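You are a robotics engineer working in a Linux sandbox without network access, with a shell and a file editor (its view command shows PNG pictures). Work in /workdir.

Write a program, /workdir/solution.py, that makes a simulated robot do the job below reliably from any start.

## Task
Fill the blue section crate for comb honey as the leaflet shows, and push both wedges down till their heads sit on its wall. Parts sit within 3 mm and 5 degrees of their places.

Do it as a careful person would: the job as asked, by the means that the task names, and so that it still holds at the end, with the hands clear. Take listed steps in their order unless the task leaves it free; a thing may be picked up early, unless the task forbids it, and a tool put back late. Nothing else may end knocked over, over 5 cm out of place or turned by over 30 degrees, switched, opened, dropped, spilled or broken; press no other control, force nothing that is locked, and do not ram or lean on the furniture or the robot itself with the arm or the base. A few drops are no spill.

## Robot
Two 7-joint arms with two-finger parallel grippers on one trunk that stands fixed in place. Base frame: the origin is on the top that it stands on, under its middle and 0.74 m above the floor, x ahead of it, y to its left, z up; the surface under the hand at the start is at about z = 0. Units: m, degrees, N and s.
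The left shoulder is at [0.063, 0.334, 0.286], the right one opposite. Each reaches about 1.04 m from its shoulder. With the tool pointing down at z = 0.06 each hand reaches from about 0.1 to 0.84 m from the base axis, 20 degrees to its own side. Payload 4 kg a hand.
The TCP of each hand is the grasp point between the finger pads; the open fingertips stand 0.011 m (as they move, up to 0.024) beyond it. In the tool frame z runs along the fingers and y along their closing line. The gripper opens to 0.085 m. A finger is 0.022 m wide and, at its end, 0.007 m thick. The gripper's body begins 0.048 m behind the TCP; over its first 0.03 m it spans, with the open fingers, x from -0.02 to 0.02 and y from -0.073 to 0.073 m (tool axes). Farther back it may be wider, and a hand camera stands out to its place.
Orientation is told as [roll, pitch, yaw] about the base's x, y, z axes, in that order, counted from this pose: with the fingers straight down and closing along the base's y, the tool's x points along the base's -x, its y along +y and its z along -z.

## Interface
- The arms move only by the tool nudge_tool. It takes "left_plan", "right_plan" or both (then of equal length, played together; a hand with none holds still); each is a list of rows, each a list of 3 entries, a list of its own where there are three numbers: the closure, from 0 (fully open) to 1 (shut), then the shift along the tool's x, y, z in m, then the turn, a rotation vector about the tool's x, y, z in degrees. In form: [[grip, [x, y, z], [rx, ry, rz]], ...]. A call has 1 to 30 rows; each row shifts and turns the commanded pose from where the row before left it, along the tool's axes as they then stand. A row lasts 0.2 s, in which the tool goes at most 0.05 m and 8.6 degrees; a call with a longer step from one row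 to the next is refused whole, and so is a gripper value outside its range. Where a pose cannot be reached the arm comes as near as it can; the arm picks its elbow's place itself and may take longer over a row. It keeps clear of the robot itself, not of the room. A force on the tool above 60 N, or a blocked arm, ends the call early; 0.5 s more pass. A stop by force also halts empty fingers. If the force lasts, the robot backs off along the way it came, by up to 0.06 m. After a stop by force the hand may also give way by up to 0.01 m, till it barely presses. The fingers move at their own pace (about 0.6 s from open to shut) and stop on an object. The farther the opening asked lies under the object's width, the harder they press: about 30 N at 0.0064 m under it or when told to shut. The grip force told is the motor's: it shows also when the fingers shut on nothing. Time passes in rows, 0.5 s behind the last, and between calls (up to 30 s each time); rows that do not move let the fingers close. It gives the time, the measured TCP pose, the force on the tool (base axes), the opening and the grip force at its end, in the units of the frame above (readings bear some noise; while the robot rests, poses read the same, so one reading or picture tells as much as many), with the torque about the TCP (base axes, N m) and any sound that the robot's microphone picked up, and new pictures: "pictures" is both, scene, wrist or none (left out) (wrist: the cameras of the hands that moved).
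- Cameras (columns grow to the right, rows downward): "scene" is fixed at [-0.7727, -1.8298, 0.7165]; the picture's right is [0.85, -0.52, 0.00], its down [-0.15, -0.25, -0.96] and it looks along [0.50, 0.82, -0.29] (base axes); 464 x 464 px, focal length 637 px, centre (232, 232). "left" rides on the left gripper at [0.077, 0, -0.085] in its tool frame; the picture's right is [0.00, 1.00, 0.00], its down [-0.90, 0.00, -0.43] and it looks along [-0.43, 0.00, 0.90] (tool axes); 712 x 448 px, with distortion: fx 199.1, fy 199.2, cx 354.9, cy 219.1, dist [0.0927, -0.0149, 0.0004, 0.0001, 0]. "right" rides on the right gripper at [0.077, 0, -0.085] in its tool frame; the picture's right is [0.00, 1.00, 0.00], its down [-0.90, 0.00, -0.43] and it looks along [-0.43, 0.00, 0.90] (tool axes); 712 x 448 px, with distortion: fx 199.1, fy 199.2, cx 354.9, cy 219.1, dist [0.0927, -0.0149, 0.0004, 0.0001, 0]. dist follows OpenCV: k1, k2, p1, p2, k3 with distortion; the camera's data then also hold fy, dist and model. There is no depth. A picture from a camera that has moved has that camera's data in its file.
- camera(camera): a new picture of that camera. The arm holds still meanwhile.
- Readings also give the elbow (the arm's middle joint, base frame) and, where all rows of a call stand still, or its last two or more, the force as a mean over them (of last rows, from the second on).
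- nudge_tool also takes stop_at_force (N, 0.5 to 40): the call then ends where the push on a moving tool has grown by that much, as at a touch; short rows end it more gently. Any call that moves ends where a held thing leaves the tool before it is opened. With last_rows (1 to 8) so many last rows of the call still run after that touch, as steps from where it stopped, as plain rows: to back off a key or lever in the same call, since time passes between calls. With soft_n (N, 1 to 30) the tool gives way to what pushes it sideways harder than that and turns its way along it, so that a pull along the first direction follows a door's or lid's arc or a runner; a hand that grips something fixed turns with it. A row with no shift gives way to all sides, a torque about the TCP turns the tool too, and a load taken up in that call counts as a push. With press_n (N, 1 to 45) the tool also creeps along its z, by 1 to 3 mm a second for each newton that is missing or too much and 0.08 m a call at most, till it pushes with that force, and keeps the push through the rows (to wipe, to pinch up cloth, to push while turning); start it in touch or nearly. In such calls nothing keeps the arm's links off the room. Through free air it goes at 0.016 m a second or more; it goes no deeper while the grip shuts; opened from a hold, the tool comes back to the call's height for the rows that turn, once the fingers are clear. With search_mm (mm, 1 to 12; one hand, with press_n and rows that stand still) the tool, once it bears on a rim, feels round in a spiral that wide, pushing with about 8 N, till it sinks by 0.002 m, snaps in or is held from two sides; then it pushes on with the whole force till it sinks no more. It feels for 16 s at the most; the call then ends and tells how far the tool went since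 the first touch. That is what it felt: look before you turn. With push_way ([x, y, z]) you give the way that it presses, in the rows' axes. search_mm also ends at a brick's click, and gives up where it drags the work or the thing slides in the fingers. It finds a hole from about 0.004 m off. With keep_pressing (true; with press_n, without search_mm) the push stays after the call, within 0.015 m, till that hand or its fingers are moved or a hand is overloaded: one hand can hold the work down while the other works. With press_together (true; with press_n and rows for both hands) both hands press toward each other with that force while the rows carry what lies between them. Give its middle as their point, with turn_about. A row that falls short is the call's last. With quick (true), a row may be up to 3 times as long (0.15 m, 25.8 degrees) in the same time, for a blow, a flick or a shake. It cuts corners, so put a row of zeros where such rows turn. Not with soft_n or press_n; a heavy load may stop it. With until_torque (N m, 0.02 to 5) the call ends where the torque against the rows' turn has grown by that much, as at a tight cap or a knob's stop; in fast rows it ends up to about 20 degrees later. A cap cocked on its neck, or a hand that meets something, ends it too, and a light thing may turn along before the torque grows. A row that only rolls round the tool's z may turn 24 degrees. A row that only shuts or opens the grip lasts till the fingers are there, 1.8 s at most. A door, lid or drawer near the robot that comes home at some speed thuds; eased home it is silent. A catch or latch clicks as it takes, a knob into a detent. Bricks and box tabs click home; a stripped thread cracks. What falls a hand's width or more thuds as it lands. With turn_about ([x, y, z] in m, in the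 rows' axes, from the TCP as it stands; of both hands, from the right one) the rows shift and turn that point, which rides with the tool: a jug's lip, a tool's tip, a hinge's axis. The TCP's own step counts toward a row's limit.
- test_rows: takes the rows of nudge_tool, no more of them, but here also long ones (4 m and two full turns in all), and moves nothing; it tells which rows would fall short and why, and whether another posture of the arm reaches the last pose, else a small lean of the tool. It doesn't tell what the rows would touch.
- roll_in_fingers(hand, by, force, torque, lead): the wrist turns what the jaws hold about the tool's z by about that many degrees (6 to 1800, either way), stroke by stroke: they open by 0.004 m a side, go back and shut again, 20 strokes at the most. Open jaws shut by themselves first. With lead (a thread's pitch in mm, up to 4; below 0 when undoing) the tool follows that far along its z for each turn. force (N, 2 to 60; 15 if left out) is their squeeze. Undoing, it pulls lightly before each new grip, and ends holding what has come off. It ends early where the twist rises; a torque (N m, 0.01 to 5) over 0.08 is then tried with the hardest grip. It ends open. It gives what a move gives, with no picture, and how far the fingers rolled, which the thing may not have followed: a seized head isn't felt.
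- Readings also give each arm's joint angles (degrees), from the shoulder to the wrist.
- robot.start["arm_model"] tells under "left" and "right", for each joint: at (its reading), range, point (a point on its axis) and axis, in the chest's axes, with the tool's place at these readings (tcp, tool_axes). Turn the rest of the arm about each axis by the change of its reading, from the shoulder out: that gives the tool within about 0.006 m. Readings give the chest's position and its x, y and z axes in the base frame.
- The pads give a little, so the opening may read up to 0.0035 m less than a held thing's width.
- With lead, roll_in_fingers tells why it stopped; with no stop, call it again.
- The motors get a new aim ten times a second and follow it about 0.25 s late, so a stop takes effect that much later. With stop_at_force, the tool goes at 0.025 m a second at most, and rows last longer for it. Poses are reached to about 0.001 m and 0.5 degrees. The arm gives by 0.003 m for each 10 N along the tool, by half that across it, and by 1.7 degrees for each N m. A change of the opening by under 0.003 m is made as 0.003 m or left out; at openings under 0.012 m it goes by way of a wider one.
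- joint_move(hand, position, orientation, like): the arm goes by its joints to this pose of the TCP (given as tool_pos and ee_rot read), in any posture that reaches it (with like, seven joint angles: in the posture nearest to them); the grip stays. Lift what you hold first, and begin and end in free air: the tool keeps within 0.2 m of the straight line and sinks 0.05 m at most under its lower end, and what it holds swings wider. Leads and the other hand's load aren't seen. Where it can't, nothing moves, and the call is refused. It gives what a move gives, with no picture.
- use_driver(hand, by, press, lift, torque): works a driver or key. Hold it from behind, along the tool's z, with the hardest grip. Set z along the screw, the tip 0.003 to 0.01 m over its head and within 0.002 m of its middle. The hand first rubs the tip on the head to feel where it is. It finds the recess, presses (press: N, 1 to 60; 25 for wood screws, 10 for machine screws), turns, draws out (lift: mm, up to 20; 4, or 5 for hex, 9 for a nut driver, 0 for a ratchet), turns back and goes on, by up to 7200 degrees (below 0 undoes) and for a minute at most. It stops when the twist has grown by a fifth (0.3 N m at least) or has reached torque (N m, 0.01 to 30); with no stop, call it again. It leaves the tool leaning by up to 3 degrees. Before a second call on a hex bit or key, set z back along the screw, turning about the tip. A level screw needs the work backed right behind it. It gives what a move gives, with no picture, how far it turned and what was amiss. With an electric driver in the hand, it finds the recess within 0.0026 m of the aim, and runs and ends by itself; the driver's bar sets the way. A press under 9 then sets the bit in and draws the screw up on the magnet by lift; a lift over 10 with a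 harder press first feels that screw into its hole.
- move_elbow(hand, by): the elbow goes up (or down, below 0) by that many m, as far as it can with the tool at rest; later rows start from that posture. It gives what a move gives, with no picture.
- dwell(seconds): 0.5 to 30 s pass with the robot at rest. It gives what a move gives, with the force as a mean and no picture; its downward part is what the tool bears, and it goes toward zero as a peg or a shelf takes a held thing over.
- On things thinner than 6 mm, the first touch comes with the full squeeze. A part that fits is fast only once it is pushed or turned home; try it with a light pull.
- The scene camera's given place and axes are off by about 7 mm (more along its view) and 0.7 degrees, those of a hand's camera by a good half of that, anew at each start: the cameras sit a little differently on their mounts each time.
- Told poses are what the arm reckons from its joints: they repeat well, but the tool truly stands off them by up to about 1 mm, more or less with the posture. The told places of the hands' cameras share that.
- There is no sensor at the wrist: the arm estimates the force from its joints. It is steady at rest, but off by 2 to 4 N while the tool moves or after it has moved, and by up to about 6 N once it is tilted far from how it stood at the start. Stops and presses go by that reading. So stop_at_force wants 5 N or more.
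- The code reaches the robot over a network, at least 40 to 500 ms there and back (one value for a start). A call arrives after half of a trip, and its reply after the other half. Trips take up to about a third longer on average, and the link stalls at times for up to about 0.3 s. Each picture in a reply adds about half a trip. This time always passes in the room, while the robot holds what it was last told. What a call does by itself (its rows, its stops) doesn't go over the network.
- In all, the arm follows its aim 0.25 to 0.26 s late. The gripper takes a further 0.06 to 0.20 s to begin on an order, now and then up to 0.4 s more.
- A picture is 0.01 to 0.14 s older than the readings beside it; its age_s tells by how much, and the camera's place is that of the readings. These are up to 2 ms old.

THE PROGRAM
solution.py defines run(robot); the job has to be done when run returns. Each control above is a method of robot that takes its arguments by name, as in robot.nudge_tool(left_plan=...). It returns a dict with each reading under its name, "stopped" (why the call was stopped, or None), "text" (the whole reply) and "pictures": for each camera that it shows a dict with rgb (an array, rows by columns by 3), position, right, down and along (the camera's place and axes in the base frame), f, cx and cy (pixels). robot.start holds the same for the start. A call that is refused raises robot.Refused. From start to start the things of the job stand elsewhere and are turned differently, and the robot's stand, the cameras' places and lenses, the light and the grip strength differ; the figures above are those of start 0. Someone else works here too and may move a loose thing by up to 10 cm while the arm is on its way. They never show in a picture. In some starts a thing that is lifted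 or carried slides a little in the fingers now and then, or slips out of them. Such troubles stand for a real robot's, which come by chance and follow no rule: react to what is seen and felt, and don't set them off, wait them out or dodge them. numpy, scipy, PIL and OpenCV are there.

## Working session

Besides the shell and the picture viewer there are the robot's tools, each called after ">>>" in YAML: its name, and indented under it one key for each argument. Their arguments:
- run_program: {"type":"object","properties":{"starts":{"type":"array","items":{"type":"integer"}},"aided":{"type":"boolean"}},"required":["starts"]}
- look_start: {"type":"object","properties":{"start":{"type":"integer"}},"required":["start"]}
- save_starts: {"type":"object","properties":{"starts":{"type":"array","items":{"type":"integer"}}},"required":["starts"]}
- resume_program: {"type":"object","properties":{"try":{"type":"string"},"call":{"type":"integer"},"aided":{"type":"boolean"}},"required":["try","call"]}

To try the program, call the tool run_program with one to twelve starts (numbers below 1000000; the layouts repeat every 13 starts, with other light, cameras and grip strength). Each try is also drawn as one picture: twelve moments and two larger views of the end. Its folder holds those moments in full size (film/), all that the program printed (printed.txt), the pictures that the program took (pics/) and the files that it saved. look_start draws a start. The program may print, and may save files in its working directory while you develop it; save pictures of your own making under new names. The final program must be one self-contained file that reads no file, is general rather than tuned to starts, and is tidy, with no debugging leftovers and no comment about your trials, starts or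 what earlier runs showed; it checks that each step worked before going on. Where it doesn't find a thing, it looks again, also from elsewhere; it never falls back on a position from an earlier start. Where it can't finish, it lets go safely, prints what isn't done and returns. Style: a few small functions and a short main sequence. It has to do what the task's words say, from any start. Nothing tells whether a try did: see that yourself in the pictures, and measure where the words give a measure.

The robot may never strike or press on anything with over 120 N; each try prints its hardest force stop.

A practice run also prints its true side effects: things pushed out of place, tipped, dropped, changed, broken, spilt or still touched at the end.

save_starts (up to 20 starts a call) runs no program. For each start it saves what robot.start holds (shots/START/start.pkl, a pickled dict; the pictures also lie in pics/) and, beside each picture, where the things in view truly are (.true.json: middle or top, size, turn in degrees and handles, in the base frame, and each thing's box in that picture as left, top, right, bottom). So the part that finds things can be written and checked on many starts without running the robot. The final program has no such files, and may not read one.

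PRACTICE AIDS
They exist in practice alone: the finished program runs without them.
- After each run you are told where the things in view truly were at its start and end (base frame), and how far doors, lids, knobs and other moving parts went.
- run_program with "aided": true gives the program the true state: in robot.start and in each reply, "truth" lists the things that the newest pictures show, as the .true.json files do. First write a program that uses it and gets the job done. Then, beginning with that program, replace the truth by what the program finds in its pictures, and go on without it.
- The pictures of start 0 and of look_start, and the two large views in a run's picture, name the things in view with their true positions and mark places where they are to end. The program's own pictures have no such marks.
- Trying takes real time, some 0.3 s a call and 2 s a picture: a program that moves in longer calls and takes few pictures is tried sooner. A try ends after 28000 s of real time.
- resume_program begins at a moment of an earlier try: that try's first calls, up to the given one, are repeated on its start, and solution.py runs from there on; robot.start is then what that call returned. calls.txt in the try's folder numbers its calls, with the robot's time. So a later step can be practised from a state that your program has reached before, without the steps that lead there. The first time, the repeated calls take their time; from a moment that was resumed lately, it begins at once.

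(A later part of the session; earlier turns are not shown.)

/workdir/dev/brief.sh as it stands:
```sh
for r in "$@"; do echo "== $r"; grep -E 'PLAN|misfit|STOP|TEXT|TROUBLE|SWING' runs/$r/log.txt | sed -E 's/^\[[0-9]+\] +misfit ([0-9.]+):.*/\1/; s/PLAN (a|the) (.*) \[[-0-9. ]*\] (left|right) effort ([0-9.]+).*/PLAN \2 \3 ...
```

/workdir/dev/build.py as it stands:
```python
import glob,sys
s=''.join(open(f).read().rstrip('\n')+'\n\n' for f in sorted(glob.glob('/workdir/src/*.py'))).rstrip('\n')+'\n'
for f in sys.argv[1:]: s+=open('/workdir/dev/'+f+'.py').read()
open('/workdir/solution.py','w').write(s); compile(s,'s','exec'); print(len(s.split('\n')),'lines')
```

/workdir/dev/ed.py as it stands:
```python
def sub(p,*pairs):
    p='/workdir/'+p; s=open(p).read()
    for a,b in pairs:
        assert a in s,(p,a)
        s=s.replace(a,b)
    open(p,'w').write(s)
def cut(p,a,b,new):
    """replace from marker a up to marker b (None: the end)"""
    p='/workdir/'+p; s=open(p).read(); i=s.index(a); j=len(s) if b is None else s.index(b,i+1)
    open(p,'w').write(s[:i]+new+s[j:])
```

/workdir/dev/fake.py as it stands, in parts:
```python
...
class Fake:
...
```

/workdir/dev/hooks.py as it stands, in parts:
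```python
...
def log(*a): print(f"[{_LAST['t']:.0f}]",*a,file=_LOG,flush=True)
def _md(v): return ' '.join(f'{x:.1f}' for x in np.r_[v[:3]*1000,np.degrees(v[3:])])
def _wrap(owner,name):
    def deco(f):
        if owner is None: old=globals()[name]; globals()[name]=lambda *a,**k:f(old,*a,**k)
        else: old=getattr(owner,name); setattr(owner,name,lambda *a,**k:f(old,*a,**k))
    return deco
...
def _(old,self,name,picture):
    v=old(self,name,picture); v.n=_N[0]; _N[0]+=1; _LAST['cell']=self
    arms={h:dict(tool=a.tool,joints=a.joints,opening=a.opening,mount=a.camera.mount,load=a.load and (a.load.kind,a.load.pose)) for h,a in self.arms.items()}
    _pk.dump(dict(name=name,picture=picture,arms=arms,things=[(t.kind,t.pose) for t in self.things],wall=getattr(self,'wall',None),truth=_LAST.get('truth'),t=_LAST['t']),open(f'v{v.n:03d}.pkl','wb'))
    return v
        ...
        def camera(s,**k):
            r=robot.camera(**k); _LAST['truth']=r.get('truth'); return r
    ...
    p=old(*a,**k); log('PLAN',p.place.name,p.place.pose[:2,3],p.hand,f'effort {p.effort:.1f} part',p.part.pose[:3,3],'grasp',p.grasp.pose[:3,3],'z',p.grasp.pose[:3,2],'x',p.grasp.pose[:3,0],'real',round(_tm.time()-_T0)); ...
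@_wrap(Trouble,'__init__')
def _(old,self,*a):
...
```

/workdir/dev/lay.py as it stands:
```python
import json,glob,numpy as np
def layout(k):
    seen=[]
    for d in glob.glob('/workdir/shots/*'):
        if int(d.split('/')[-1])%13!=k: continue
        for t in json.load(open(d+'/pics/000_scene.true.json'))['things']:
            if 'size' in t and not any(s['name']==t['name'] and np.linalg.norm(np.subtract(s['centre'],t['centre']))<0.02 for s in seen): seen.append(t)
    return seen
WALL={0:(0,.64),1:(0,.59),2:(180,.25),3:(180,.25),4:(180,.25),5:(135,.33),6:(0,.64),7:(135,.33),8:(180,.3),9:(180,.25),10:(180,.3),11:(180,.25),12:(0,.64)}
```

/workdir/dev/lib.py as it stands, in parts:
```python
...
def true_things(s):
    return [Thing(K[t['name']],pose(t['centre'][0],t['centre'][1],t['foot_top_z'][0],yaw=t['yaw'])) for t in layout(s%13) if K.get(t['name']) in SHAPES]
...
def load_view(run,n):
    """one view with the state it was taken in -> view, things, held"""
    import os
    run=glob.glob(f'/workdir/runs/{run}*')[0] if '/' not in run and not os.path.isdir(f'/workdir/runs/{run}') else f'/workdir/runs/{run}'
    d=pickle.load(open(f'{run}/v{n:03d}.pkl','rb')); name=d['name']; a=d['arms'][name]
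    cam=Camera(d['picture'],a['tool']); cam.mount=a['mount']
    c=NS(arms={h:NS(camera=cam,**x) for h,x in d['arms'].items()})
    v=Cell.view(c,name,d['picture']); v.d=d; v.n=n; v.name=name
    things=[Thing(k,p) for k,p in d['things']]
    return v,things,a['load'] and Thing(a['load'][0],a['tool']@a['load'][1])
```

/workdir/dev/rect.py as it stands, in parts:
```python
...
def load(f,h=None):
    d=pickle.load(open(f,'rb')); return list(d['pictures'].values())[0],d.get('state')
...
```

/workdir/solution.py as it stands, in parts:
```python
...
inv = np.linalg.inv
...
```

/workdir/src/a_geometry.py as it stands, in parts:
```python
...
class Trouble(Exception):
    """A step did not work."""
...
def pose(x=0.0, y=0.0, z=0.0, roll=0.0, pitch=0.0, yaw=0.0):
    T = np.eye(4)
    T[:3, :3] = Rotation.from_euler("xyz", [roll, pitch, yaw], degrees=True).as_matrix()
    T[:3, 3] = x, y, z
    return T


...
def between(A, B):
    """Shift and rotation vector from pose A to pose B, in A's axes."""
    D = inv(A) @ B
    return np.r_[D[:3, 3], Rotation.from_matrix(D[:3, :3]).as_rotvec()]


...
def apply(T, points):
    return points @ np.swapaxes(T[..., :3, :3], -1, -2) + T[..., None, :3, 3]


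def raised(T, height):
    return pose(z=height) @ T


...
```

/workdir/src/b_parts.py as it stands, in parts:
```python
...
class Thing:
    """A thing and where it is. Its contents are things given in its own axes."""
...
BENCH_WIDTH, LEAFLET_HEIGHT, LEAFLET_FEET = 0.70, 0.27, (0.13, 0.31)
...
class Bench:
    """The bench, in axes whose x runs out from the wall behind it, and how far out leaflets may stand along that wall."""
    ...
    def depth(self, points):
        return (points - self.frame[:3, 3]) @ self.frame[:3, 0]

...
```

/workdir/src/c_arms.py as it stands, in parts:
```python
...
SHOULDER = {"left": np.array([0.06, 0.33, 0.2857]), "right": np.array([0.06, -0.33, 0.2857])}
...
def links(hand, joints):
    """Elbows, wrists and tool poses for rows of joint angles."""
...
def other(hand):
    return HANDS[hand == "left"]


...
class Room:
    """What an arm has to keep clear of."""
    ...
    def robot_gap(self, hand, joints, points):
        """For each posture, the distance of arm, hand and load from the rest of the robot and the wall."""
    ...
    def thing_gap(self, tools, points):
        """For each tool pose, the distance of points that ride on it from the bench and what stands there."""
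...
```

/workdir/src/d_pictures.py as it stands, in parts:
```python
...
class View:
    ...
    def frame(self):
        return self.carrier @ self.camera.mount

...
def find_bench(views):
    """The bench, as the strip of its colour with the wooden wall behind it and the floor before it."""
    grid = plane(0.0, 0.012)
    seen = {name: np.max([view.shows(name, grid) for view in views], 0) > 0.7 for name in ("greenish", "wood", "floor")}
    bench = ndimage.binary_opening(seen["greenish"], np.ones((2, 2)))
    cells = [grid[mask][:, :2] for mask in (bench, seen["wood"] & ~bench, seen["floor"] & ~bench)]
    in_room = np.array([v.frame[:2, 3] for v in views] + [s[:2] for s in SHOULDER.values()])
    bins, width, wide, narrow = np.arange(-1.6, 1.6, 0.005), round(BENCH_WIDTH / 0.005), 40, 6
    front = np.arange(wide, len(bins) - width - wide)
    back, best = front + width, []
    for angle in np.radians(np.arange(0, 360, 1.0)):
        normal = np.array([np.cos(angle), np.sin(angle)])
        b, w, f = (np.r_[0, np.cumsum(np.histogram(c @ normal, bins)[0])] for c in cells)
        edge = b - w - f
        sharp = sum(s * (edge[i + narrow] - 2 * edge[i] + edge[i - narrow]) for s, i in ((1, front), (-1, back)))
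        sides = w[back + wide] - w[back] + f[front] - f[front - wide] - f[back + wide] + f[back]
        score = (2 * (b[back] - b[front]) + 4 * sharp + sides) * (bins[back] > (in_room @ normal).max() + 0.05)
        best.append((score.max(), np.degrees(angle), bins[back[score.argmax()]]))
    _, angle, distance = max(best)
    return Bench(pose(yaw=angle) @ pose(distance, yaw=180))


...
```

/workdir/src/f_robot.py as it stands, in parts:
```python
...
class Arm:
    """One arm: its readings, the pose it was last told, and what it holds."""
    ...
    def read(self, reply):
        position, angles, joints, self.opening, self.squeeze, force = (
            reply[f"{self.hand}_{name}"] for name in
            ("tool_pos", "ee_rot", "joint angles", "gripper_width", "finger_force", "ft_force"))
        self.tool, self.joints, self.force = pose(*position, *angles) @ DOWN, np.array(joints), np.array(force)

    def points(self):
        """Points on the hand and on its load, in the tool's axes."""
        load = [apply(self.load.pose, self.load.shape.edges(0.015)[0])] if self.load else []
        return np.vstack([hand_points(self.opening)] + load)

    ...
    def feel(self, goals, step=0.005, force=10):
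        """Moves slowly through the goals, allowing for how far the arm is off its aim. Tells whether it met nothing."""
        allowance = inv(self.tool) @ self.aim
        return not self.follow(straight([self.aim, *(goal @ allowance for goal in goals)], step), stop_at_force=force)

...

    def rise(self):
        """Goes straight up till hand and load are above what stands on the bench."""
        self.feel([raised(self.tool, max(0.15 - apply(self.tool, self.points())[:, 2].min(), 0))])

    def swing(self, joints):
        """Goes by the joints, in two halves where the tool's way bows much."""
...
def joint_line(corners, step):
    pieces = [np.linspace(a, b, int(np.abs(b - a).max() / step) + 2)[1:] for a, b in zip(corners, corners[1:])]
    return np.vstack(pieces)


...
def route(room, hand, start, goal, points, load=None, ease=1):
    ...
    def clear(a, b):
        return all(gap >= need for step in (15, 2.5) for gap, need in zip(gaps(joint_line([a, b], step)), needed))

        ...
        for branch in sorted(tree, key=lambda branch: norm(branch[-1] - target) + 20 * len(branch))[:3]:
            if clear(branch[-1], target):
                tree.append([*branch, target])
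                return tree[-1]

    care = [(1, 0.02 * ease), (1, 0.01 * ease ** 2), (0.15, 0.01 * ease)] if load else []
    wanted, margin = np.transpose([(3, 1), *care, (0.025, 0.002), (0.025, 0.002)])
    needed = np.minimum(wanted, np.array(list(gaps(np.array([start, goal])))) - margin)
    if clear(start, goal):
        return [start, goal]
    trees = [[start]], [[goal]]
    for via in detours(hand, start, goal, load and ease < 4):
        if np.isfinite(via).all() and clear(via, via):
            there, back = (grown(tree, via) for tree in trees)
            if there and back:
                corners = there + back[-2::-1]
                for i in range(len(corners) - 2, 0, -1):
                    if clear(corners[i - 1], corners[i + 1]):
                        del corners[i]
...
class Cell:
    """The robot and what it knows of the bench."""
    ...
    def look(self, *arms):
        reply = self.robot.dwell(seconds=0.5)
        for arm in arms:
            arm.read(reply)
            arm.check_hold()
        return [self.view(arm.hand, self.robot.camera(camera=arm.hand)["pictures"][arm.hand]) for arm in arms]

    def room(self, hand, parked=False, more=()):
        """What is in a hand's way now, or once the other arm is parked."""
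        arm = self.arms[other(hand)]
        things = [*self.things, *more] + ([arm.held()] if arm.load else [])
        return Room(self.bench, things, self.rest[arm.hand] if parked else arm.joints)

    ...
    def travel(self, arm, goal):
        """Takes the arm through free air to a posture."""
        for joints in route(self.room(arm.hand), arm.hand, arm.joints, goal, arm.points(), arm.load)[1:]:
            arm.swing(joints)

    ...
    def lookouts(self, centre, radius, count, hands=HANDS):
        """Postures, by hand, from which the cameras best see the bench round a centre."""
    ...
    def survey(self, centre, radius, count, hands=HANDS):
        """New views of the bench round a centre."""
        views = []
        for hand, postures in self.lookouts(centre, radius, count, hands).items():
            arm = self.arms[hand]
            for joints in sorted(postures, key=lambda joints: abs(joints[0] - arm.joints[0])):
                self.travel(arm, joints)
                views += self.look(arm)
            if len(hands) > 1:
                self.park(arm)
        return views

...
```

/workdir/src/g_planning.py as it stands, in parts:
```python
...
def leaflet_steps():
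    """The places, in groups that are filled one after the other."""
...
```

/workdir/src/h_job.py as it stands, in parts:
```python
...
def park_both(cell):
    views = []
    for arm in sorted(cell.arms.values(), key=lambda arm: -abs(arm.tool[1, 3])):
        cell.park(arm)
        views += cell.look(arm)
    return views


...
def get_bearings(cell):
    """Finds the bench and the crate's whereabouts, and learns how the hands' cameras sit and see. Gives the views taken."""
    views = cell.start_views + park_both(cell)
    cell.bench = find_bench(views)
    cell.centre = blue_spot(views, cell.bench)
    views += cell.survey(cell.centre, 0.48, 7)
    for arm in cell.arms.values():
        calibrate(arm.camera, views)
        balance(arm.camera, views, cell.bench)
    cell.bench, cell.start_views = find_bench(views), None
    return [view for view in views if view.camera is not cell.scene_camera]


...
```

```bash
cd /workdir; cat > dev/t_start2.py <<'EOF'
exec(open('/workdir/dev/lib.py').read()); exec(open('/workdir/dev/fake.py').read())
for s in map(int,sys.argv[1:]):
    st=pickle.load(open(f'/workdir/shots/{s}/start.pkl','rb')); cell=Cell(Fake(st),leaflet_steps())
    true=Bench(*pickle.load(open(sorted(glob.glob(f'/workdir/dev/bench{s%13}_*'))[-1 if s%13!=4 else 0],'rb'))); tt=true_things(s); db=inv(true.frame)@cell.bench.frame
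    print('==',s,'bench off',db[0,3],np.degrees(db[1,0]))
    for arm in cell.arms.values():
        print(arm.hand,arm.joints,arm.tool[:3,3],'depth',true.depth(arm.tool[:3,3]))
        def sw(j,arm=arm,old=arm.swing):
            L=joint_line([arm.joints,j],3); L=np.vstack([arm.joints,L]); room=Room(true,tt,cell.arms[other(arm.hand)].joints); bel=cell.room(arm.hand)
            f=lambda r:(r.robot_gap(arm.hand,L,arm.points()),r.thing_gap(links(arm.hand,L)[2],arm.points()))
            a,b=f(room); c,d=f(bel)
            if min(a.min(),b.min())<0.02: print(' ',arm.hand,j.round(),'true robot %.0f/%.0f/%.0f thing %.0f/%.0f/%.0f believed robot %.0f/%.0f/%.0f thing %.0f/%.0f/%.0f'%tuple(1000*y for x in (a,b,c,d) for y in (x[0],x.min(),x[-1])))
            Arm.swing(arm,j)
        arm.swing=sw
    park_both(cell); print(' parked'); c=[t for t in tt if t.kind=='crate'][0].pose[:2,3]; cell.survey(c,0.48,7)
EOF
OMP_NUM_THREADS=1 python dev/t_start2.py 14 40 66 59 33
```

```text
== 14 bench off 0.0 0.0
left [-55.1  28.6 -78.  101.4  29.1  74.2 150.1] [0.424 0.34  0.267] depth 0.1758999999999531
right [ 28.1  24.6 -11.8  65.3   4.9  90.5 141.2] [ 0.457 -0.051  0.363] depth 0.142999999999953
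  left [-90.  -2.  -0.  88.  -0.  94.   0.] true robot 100/100/199 thing -21/-23/409 believed robot 100/100/199 thing -21/-23/300
 parked
== 40 bench off 0.01499999999999968 0.0
left [  23.8   18.1   50.1   83.7  -13.8   84.6 -153.8] [0.471 0.414 0.344] depth 0.12909999999995309
right [ 43.5  20.8  -2.   87.7   0.7  71.5 134.4] [ 0.376 -0.013  0.27 ] depth 0.22399999999995301
  right [-90.  -1.  -0. 102.  -0.  80.  -0.] true robot 161/61/195 thing 29/-5/320 believed robot 146/46/195 thing -12/-12/259
  right [-23.  10.  -1.  95.   0.  76.  67.] true robot 161/60/99 thing 29/-5/108 believed robot 146/45/84 thing -12/-12/31
 parked
== 66 bench off 0.004999999999999893 0.0
left [  -5.    29.2   36.4   81.5  -17.5   74.9 -137.7] [0.496 0.554 0.258] depth 0.10379999999995311
right [ 22.5  25.3 -17.8  79.1   7.6  76.8 139.5] [ 0.455 -0.064  0.287] depth 0.144599999999953
  left [-90.  -1.  -0. 102.  -0.  80.   0.] true robot 49/49/195 thing 52/15/328 believed robot 44/44/195 thing -20/-20/268
  right [-90.  -1.  -0. 102.  -0.  80.  -0.] true robot 79/30/195 thing 3/3/320 believed robot 74/25/195 thing 3/3/268
  right [-34.  12.  -9.  90.   4.  78.  70.] true robot 79/30/98 thing 3/3/78 believed robot 74/25/93 thing 3/3/39
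 parked
== 59 bench off 0.020039599259337848 0.9999492312033179
left [  -7.9    7.7   27.7  103.3   -3.8   70.  -143.2] [0.357 0.516 0.285] depth 0.16778215382565456
right [-44.3  43.9 -84.6  85.9  43.5  89.2 140.9] [ 0.499 -0.336  0.284] depth 0.870222030256371
 parked
  left [ -0.   6.   0. 100.   0.  55.   0.] true robot 52/51/51 thing 4/4/213 believed robot 37/36/36 thing 4/4/139
  right [ 30.   8.   0. 107.  -0.  45.  -0.] true robot 195/-13/-13 thing 328/265/265 believed robot 195/-13/-13 thing 328/265/265
  right [ 30.   8.   0. 107.  -0.  45.  -0.] true robot 208/-13/-13 thing 293/265/265 believed robot 208/-13/-13 thing 293/265/265
  right [ 36.  13.  14. 120.   9.  53. -15.] true robot -13/-17/1 thing 265/156/156 believed robot -13/-17/1 thing 265/156/156
  right [ 44.   2.   0. 131.  -2.  52. -18.] true robot 1/-27/-27 thing 156/156/172 believed robot 1/-27/-27 thing 156/156/172
  right [ 65.  19.  -5. 123. -20.  54.  -8.] true robot -27/-55/-7 thing 172/127/127 believed robot -27/-55/-7 thing 172/37/37
  right [ 60.   6.  -0. 100.  -0.  55.   0.] true robot -7/-53/-53 thing 127/127/315 believed robot -7/-53/-53 thing 37/37/162
  right [ 90.   6.  -0. 100.   0.  55.  -0.] true robot -53/-53/42 thing 315/164/164 believed robot -53/-53/42 thing 162/45/45
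== 33 bench off -0.019999999999999574 5.813537099647812e-16
left [125.8 -35.9  64.6  92.8  32.9 102.2 121.7] [0.364 0.258 0.39 ] depth 0.3552361615182084
right [  40.6   30.8   64.9   93.9  -28.9   73.9 -150.7] [ 0.499 -0.335  0.246] depth 0.8703634516126084
  left [126.  -0.  65.  93.  33. 102. 122.] true robot 3/3/42 thing 194/194/277 believed robot 23/23/62 thing 141/141/181
  left [-45.  -1.  -0. 102.  -0.  80.  -0.] true robot 42/16/16 thing 277/58/58 believed robot 62/36/36 thing 181/58/58
 parked
  left [-30.   6.   0. 100.   0.  55.  -0.] true robot 16/16/45 thing 58/45/45 believed robot 36/36/65 thing 58/45/45
  left [-45.  -1.  -0. 102.  -0.  80.  -0.] true robot 35/16/16 thing 299/56/58 believed robot 55/36/36 thing 164/55/58
```

```bash
cd /workdir; cat > /tmp/a.py <<'EOF'
exec(open('/workdir/dev/lib.py').read())
for f in sorted(glob.glob('/workdir/dev/bench*.pkl'),key=lambda f:int(f.split('bench')[1].split('_')[0])):
    b=Bench(*pickle.load(open(f,'rb'))); print(f.split('/')[-1],'L %.3f R %.3f base %.3f yaw %.0f'%(b.depth(SHOULDER['left']),b.depth(SHOULDER['right']),b.depth(np.zeros(3)),np.degrees(np.arctan2(b.frame[1,0],b.frame[0,0]))))
EOF
python /tmp/a.py; cat dev/lay.py | head -40
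```

```text
bench0_009_start0.pkl L 0.585 R 0.585 base 0.645 yaw 180
bench0_014_start13.pkl L 0.580 R 0.580 base 0.640 yaw 180
bench1_009_start1.pkl L 0.535 R 0.535 base 0.595 yaw 180
bench1_014_start14.pkl L 0.540 R 0.540 base 0.600 yaw 180
bench2_009_start2.pkl L 0.305 R 0.305 base 0.245 yaw -0
bench2_014_start15.pkl L 0.300 R 0.300 base 0.240 yaw -0
bench3_010_start3.pkl L 0.300 R 0.300 base 0.240 yaw -0
bench3_014_start16.pkl L 0.300 R 0.300 base 0.240 yaw -0
bench4_010_start4.pkl L 0.300 R 0.300 base 0.240 yaw -0
bench4_014_start17.pkl L 0.250 R 0.250 base 0.190 yaw -0
bench5_009_start5.pkl L 0.099 R 0.566 base 0.290 yaw -45
bench5_014_start18.pkl L 0.099 R 0.566 base 0.290 yaw -45
bench6_010_start6.pkl L 0.585 R 0.585 base 0.645 yaw 180
bench6_014_start19.pkl L 0.580 R 0.580 base 0.640 yaw 180
bench7_010_start20.pkl L 0.089 R 0.556 base 0.280 yaw -45
bench8_014_start21.pkl L 0.350 R 0.350 base 0.290 yaw -0
bench8_010_start8.pkl L 0.360 R 0.360 base 0.300 yaw -0
bench9_014_start22.pkl L 0.305 R 0.305 base 0.245 yaw -0
bench9_010_start9.pkl L 0.305 R 0.305 base 0.245 yaw -0
bench10_014_start23.pkl L 0.355 R 0.355 base 0.295 yaw -0
bench10_010_start10.pkl L 0.350 R 0.350 base 0.290 yaw -0
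bench11_014_start24.pkl L 0.305 R 0.305 base 0.245 yaw -0
bench11_010_start11.pkl L 0.295 R 0.295 base 0.235 yaw -0
bench12_010_start12.pkl L 0.580 R 0.580 base 0.640 yaw 180
import json,glob,numpy as np
def layout(k):
    seen=[]
    for d in glob.glob('/workdir/shots/*'):
        if int(d.split('/')[-1])%13!=k: continue
        for t in json.load(open(d+'/pics/000_scene.true.json'))['things']:
            if 'size' in t and not any(s['name']==t['name'] and np.linalg.norm(np.subtract(s['centre'],t['centre']))<0.02 for s in seen): seen.append(t)
    return seen
WALL={0:(0,.64),1:(0,.59),2:(180,.25),3:(180,.25),4:(180,.25),5:(135,.33),6:(0,.64),7:(135,.33),8:(180,.3),9:(180,.25),10:(180,.3),11:(180,.25),12:(0,.64)}
```

```bash
cd /workdir; cat > /tmp/e.py <<'EOF'
exec(open('/workdir/dev/ed.py').read())
sub('src/d_pictures.py',
("""    in_room = np.array([v.frame[:2, 3] for v in views] + [s[:2] for s in SHOULDER.values()])
""","""    in_room = np.array([v.frame[:2, 3] for v in views] + [s[:2] for s in SHOULDER.values()])
    leeway = [0.05] * len(views) + [0.085] * len(SHOULDER)
"""),
("(bins[back] > (in_room @ normal).max() + 0.05)","(bins[back] > (in_room @ normal + leeway).max())"))
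sub('src/f_robot.py',
('''    def rise(self):
        """Goes straight up till hand and load are above what stands on the bench."""
        self.feel([raised(self.tool, max(0.15 - apply(self.tool, self.points())[:, 2].min(), 0))])
''','''    def rise(self, height=0.15):
        """Goes straight up till hand and load are above a height."""
        self.feel([raised(self.tool, max(height - apply(self.tool, self.points())[:, 2].min(), 0))])
'''),
('''    if clear(start, goal):
        return [start, goal]
    trees''','''    if room.robot_gap(hand, goal, points)[0] < 0.015:
        raise Trouble(f"no room for the {hand} arm")
    if clear(start, goal):
        return [start, goal]
    trees'''),
('''        for hand, postures in self.lookouts(centre, radius, count, hands).items():
            arm = self.arms[hand]
            for joints in sorted(postures, key=lambda joints: abs(joints[0] - arm.joints[0])):
                self.travel(arm, joints)
                views += self.look(arm)
''','''        for hand, postures in self.lookouts(centre, radius, count, hands).items():
            arm = self.arms[hand]
            for joints in sorted(postures, key=lambda joints: abs(joints[0] - arm.joints[0])):
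                with suppress(Trouble):
                    self.travel(arm, joints)
                    views += self.look(arm)
'''))
sub('src/h_job.py',
('''    views = cell.start_views + park_both(cell)
''','''    for arm in cell.arms.values():
        arm.rise(LEAFLET_HEIGHT + 0.03)
    views = cell.start_views + park_both(cell)
'''))
sub('dev/t_start.py',("        park_both(cell);","        [a.rise(0.3) for a in cell.arms.values()]; park_both(cell);"))
sub('dev/t_start2.py',("    park_both(cell);","    [a.rise(0.3) for a in cell.arms.values()]; park_both(cell);"))
EOF
python /tmp/e.py; OMP_NUM_THREADS=1 python dev/t_start.py
```

```text
0/0 ok bench -2,-2 gaps 40 34 2s | 0/13 ok bench -1,0 gaps 36 34 1s | 0/26 ok bench 2,1 gaps 61 40 2s | 1/1 ok bench 0,0 gaps 56 48 1s | 1/14 ok bench 0,0 gaps 26 30 2s | 1/27 ok bench 0,0 gaps 51 33 2s | 1/40 ok bench 1,0 gaps 56 31 1s | 1/53 ok bench -0,0 gaps 56 33 2s | 1/66 ok bench 0,0 gaps 33 30 2s | 2/15 ok bench 0,0 gaps 73 81 2s | 2/2 ok bench -0,0 gaps 73 81 2s | 2/28 ok bench 0,0 gaps 73 81 1s | 3/16 ok bench -0,0 gaps 73 99 1s | 3/29 ok bench -0,-1 gaps 57 99 2s | 3/3 ok bench 0,0 gaps 73 99 2s | 4/17 ok bench 4,0 gaps 168 99 2s | 4/30 ok bench -0,0 gaps 168 99 1s | 4/4 ok bench -1,1 gaps 73 99 1s | 4/43 ok bench -0,0 gaps 73 99 2s | 4/56 ok bench 1,0 gaps 168 99 1s | 4/69 ok bench -0,0 gaps 168 99 2s | 5/18 ok bench 0,0 gaps 44 47 2s | 5/31 ok bench 0,0 gaps 44 47 1s | 5/44 ok bench -1,-1 gaps 44 47 2s | 5/5 ok bench 0,0 gaps 44 47 2s | 5/57 ok bench 0,0 gaps 44 47 1s | 5/70 ok bench 2,1 gaps 50 47 2s | 6/19 ok bench 0,0 gaps 57 63 2s | 6/32 ok bench -1,0 gaps 57 39 2s | 6/6 ok bench -1,0 gaps 57 65 2s | 7/20 ok bench 0,0 gaps 34 45 1s | 7/33 ok bench -2,0 gaps 16 45 1s | 7/46 ok bench -1,0 gaps 34 45 1s | 7/59 ok bench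 1,1 gaps 34 31 1s | 7/72 ok bench -0,0 gaps 34 45 1s | 8/21 ok bench 0,0 gaps 67 48 2s | 8/34 ok bench -0,1 gaps 67 48 1s | 8/47 ok bench 0,0 gaps 67 48 2s | 8/60 ok bench 0,0 gaps 67 48 2s | 8/73 ok bench -1,0 gaps 67 48 1s | 8/8 ok bench -1,0 gaps 67 48 1s | 9/22 ok bench 0,0 gaps 73 99 1s | 9/35 ok bench 0,0 gaps 73 99 2s | 9/9 ok bench 0,0 gaps 73 99 2s | 10/10 ok bench 0,0 gaps 67 48 2s | 10/23 ok bench -0,0 gaps 67 48 2s | 10/36 ok bench -0,0 gaps 67 48 1s | 11/11 ok bench 2,0 gaps 57 99 2s | 11/24 ok bench 0,0 gaps 57 99 1s | 11/37 ok bench 2,0 gaps 57 99 1s | 12/12 ok bench 0,0 gaps 28 33 2s | 12/25 ok bench 0,0 gaps 30 33 2s | 12/38 ok bench -1,0 gaps 25 33 1s
```

```bash
cd /workdir; cat > /tmp/e.py <<'EOF'
exec(open('/workdir/dev/ed.py').read())
sub('dev/hooks.py',
("mount=a.camera.mount,load","mount=a.camera.mount,cast=a.camera.cast,load"),
("things=[(t.kind,t.pose) for t in self.things],wall=getattr(self,'wall',None),","things=[(t.kind,t.pose,[(c.kind,c.pose) for c in t.contents]) for t in self.things],bench=hasattr(self,'bench') and (self.bench.frame,self.bench.stations,self.bench.feet),"),
("""@_wrap(Trouble,'__init__')""","""@_wrap(None,'seated')
def _(old,cell,views,place):
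    r=old(cell,views,place); log('SEATED' if r else 'UNSEATED',place.kind,_md(between(place.pose,place.part.pose))); return r
@_wrap(None,'take_stock')
def _(old,cell):
    log('STOCK'); old(cell); log('  stock:',' | '.join(f'{t.kind} {t.pose[:3,3]} {np.degrees(np.arctan2(t.pose[1,0],t.pose[0,0])):.0f}' for t in cell.things))
@_wrap(Trouble,'__init__')"""))
sub('dev/lib.py',
("cam.mount=a['mount']\n","cam.mount=a['mount']; cam.cast=a.get('cast',cam.cast)\n"),
("things=[Thing(k,p) for k,p in d['things']]","things=[Thing(t[0],t[1],tuple(Thing(*c) for c in t[2]) if len(t)>2 else ()) for t in d['things']]"))
sub('dev/brief.sh',("TROUBLE|SWING","TROUBLE|SWING|UNSEATED|STOCK"))
EOF
python /tmp/e.py; python dev/build.py hooks
```

```text
1502 lines
```

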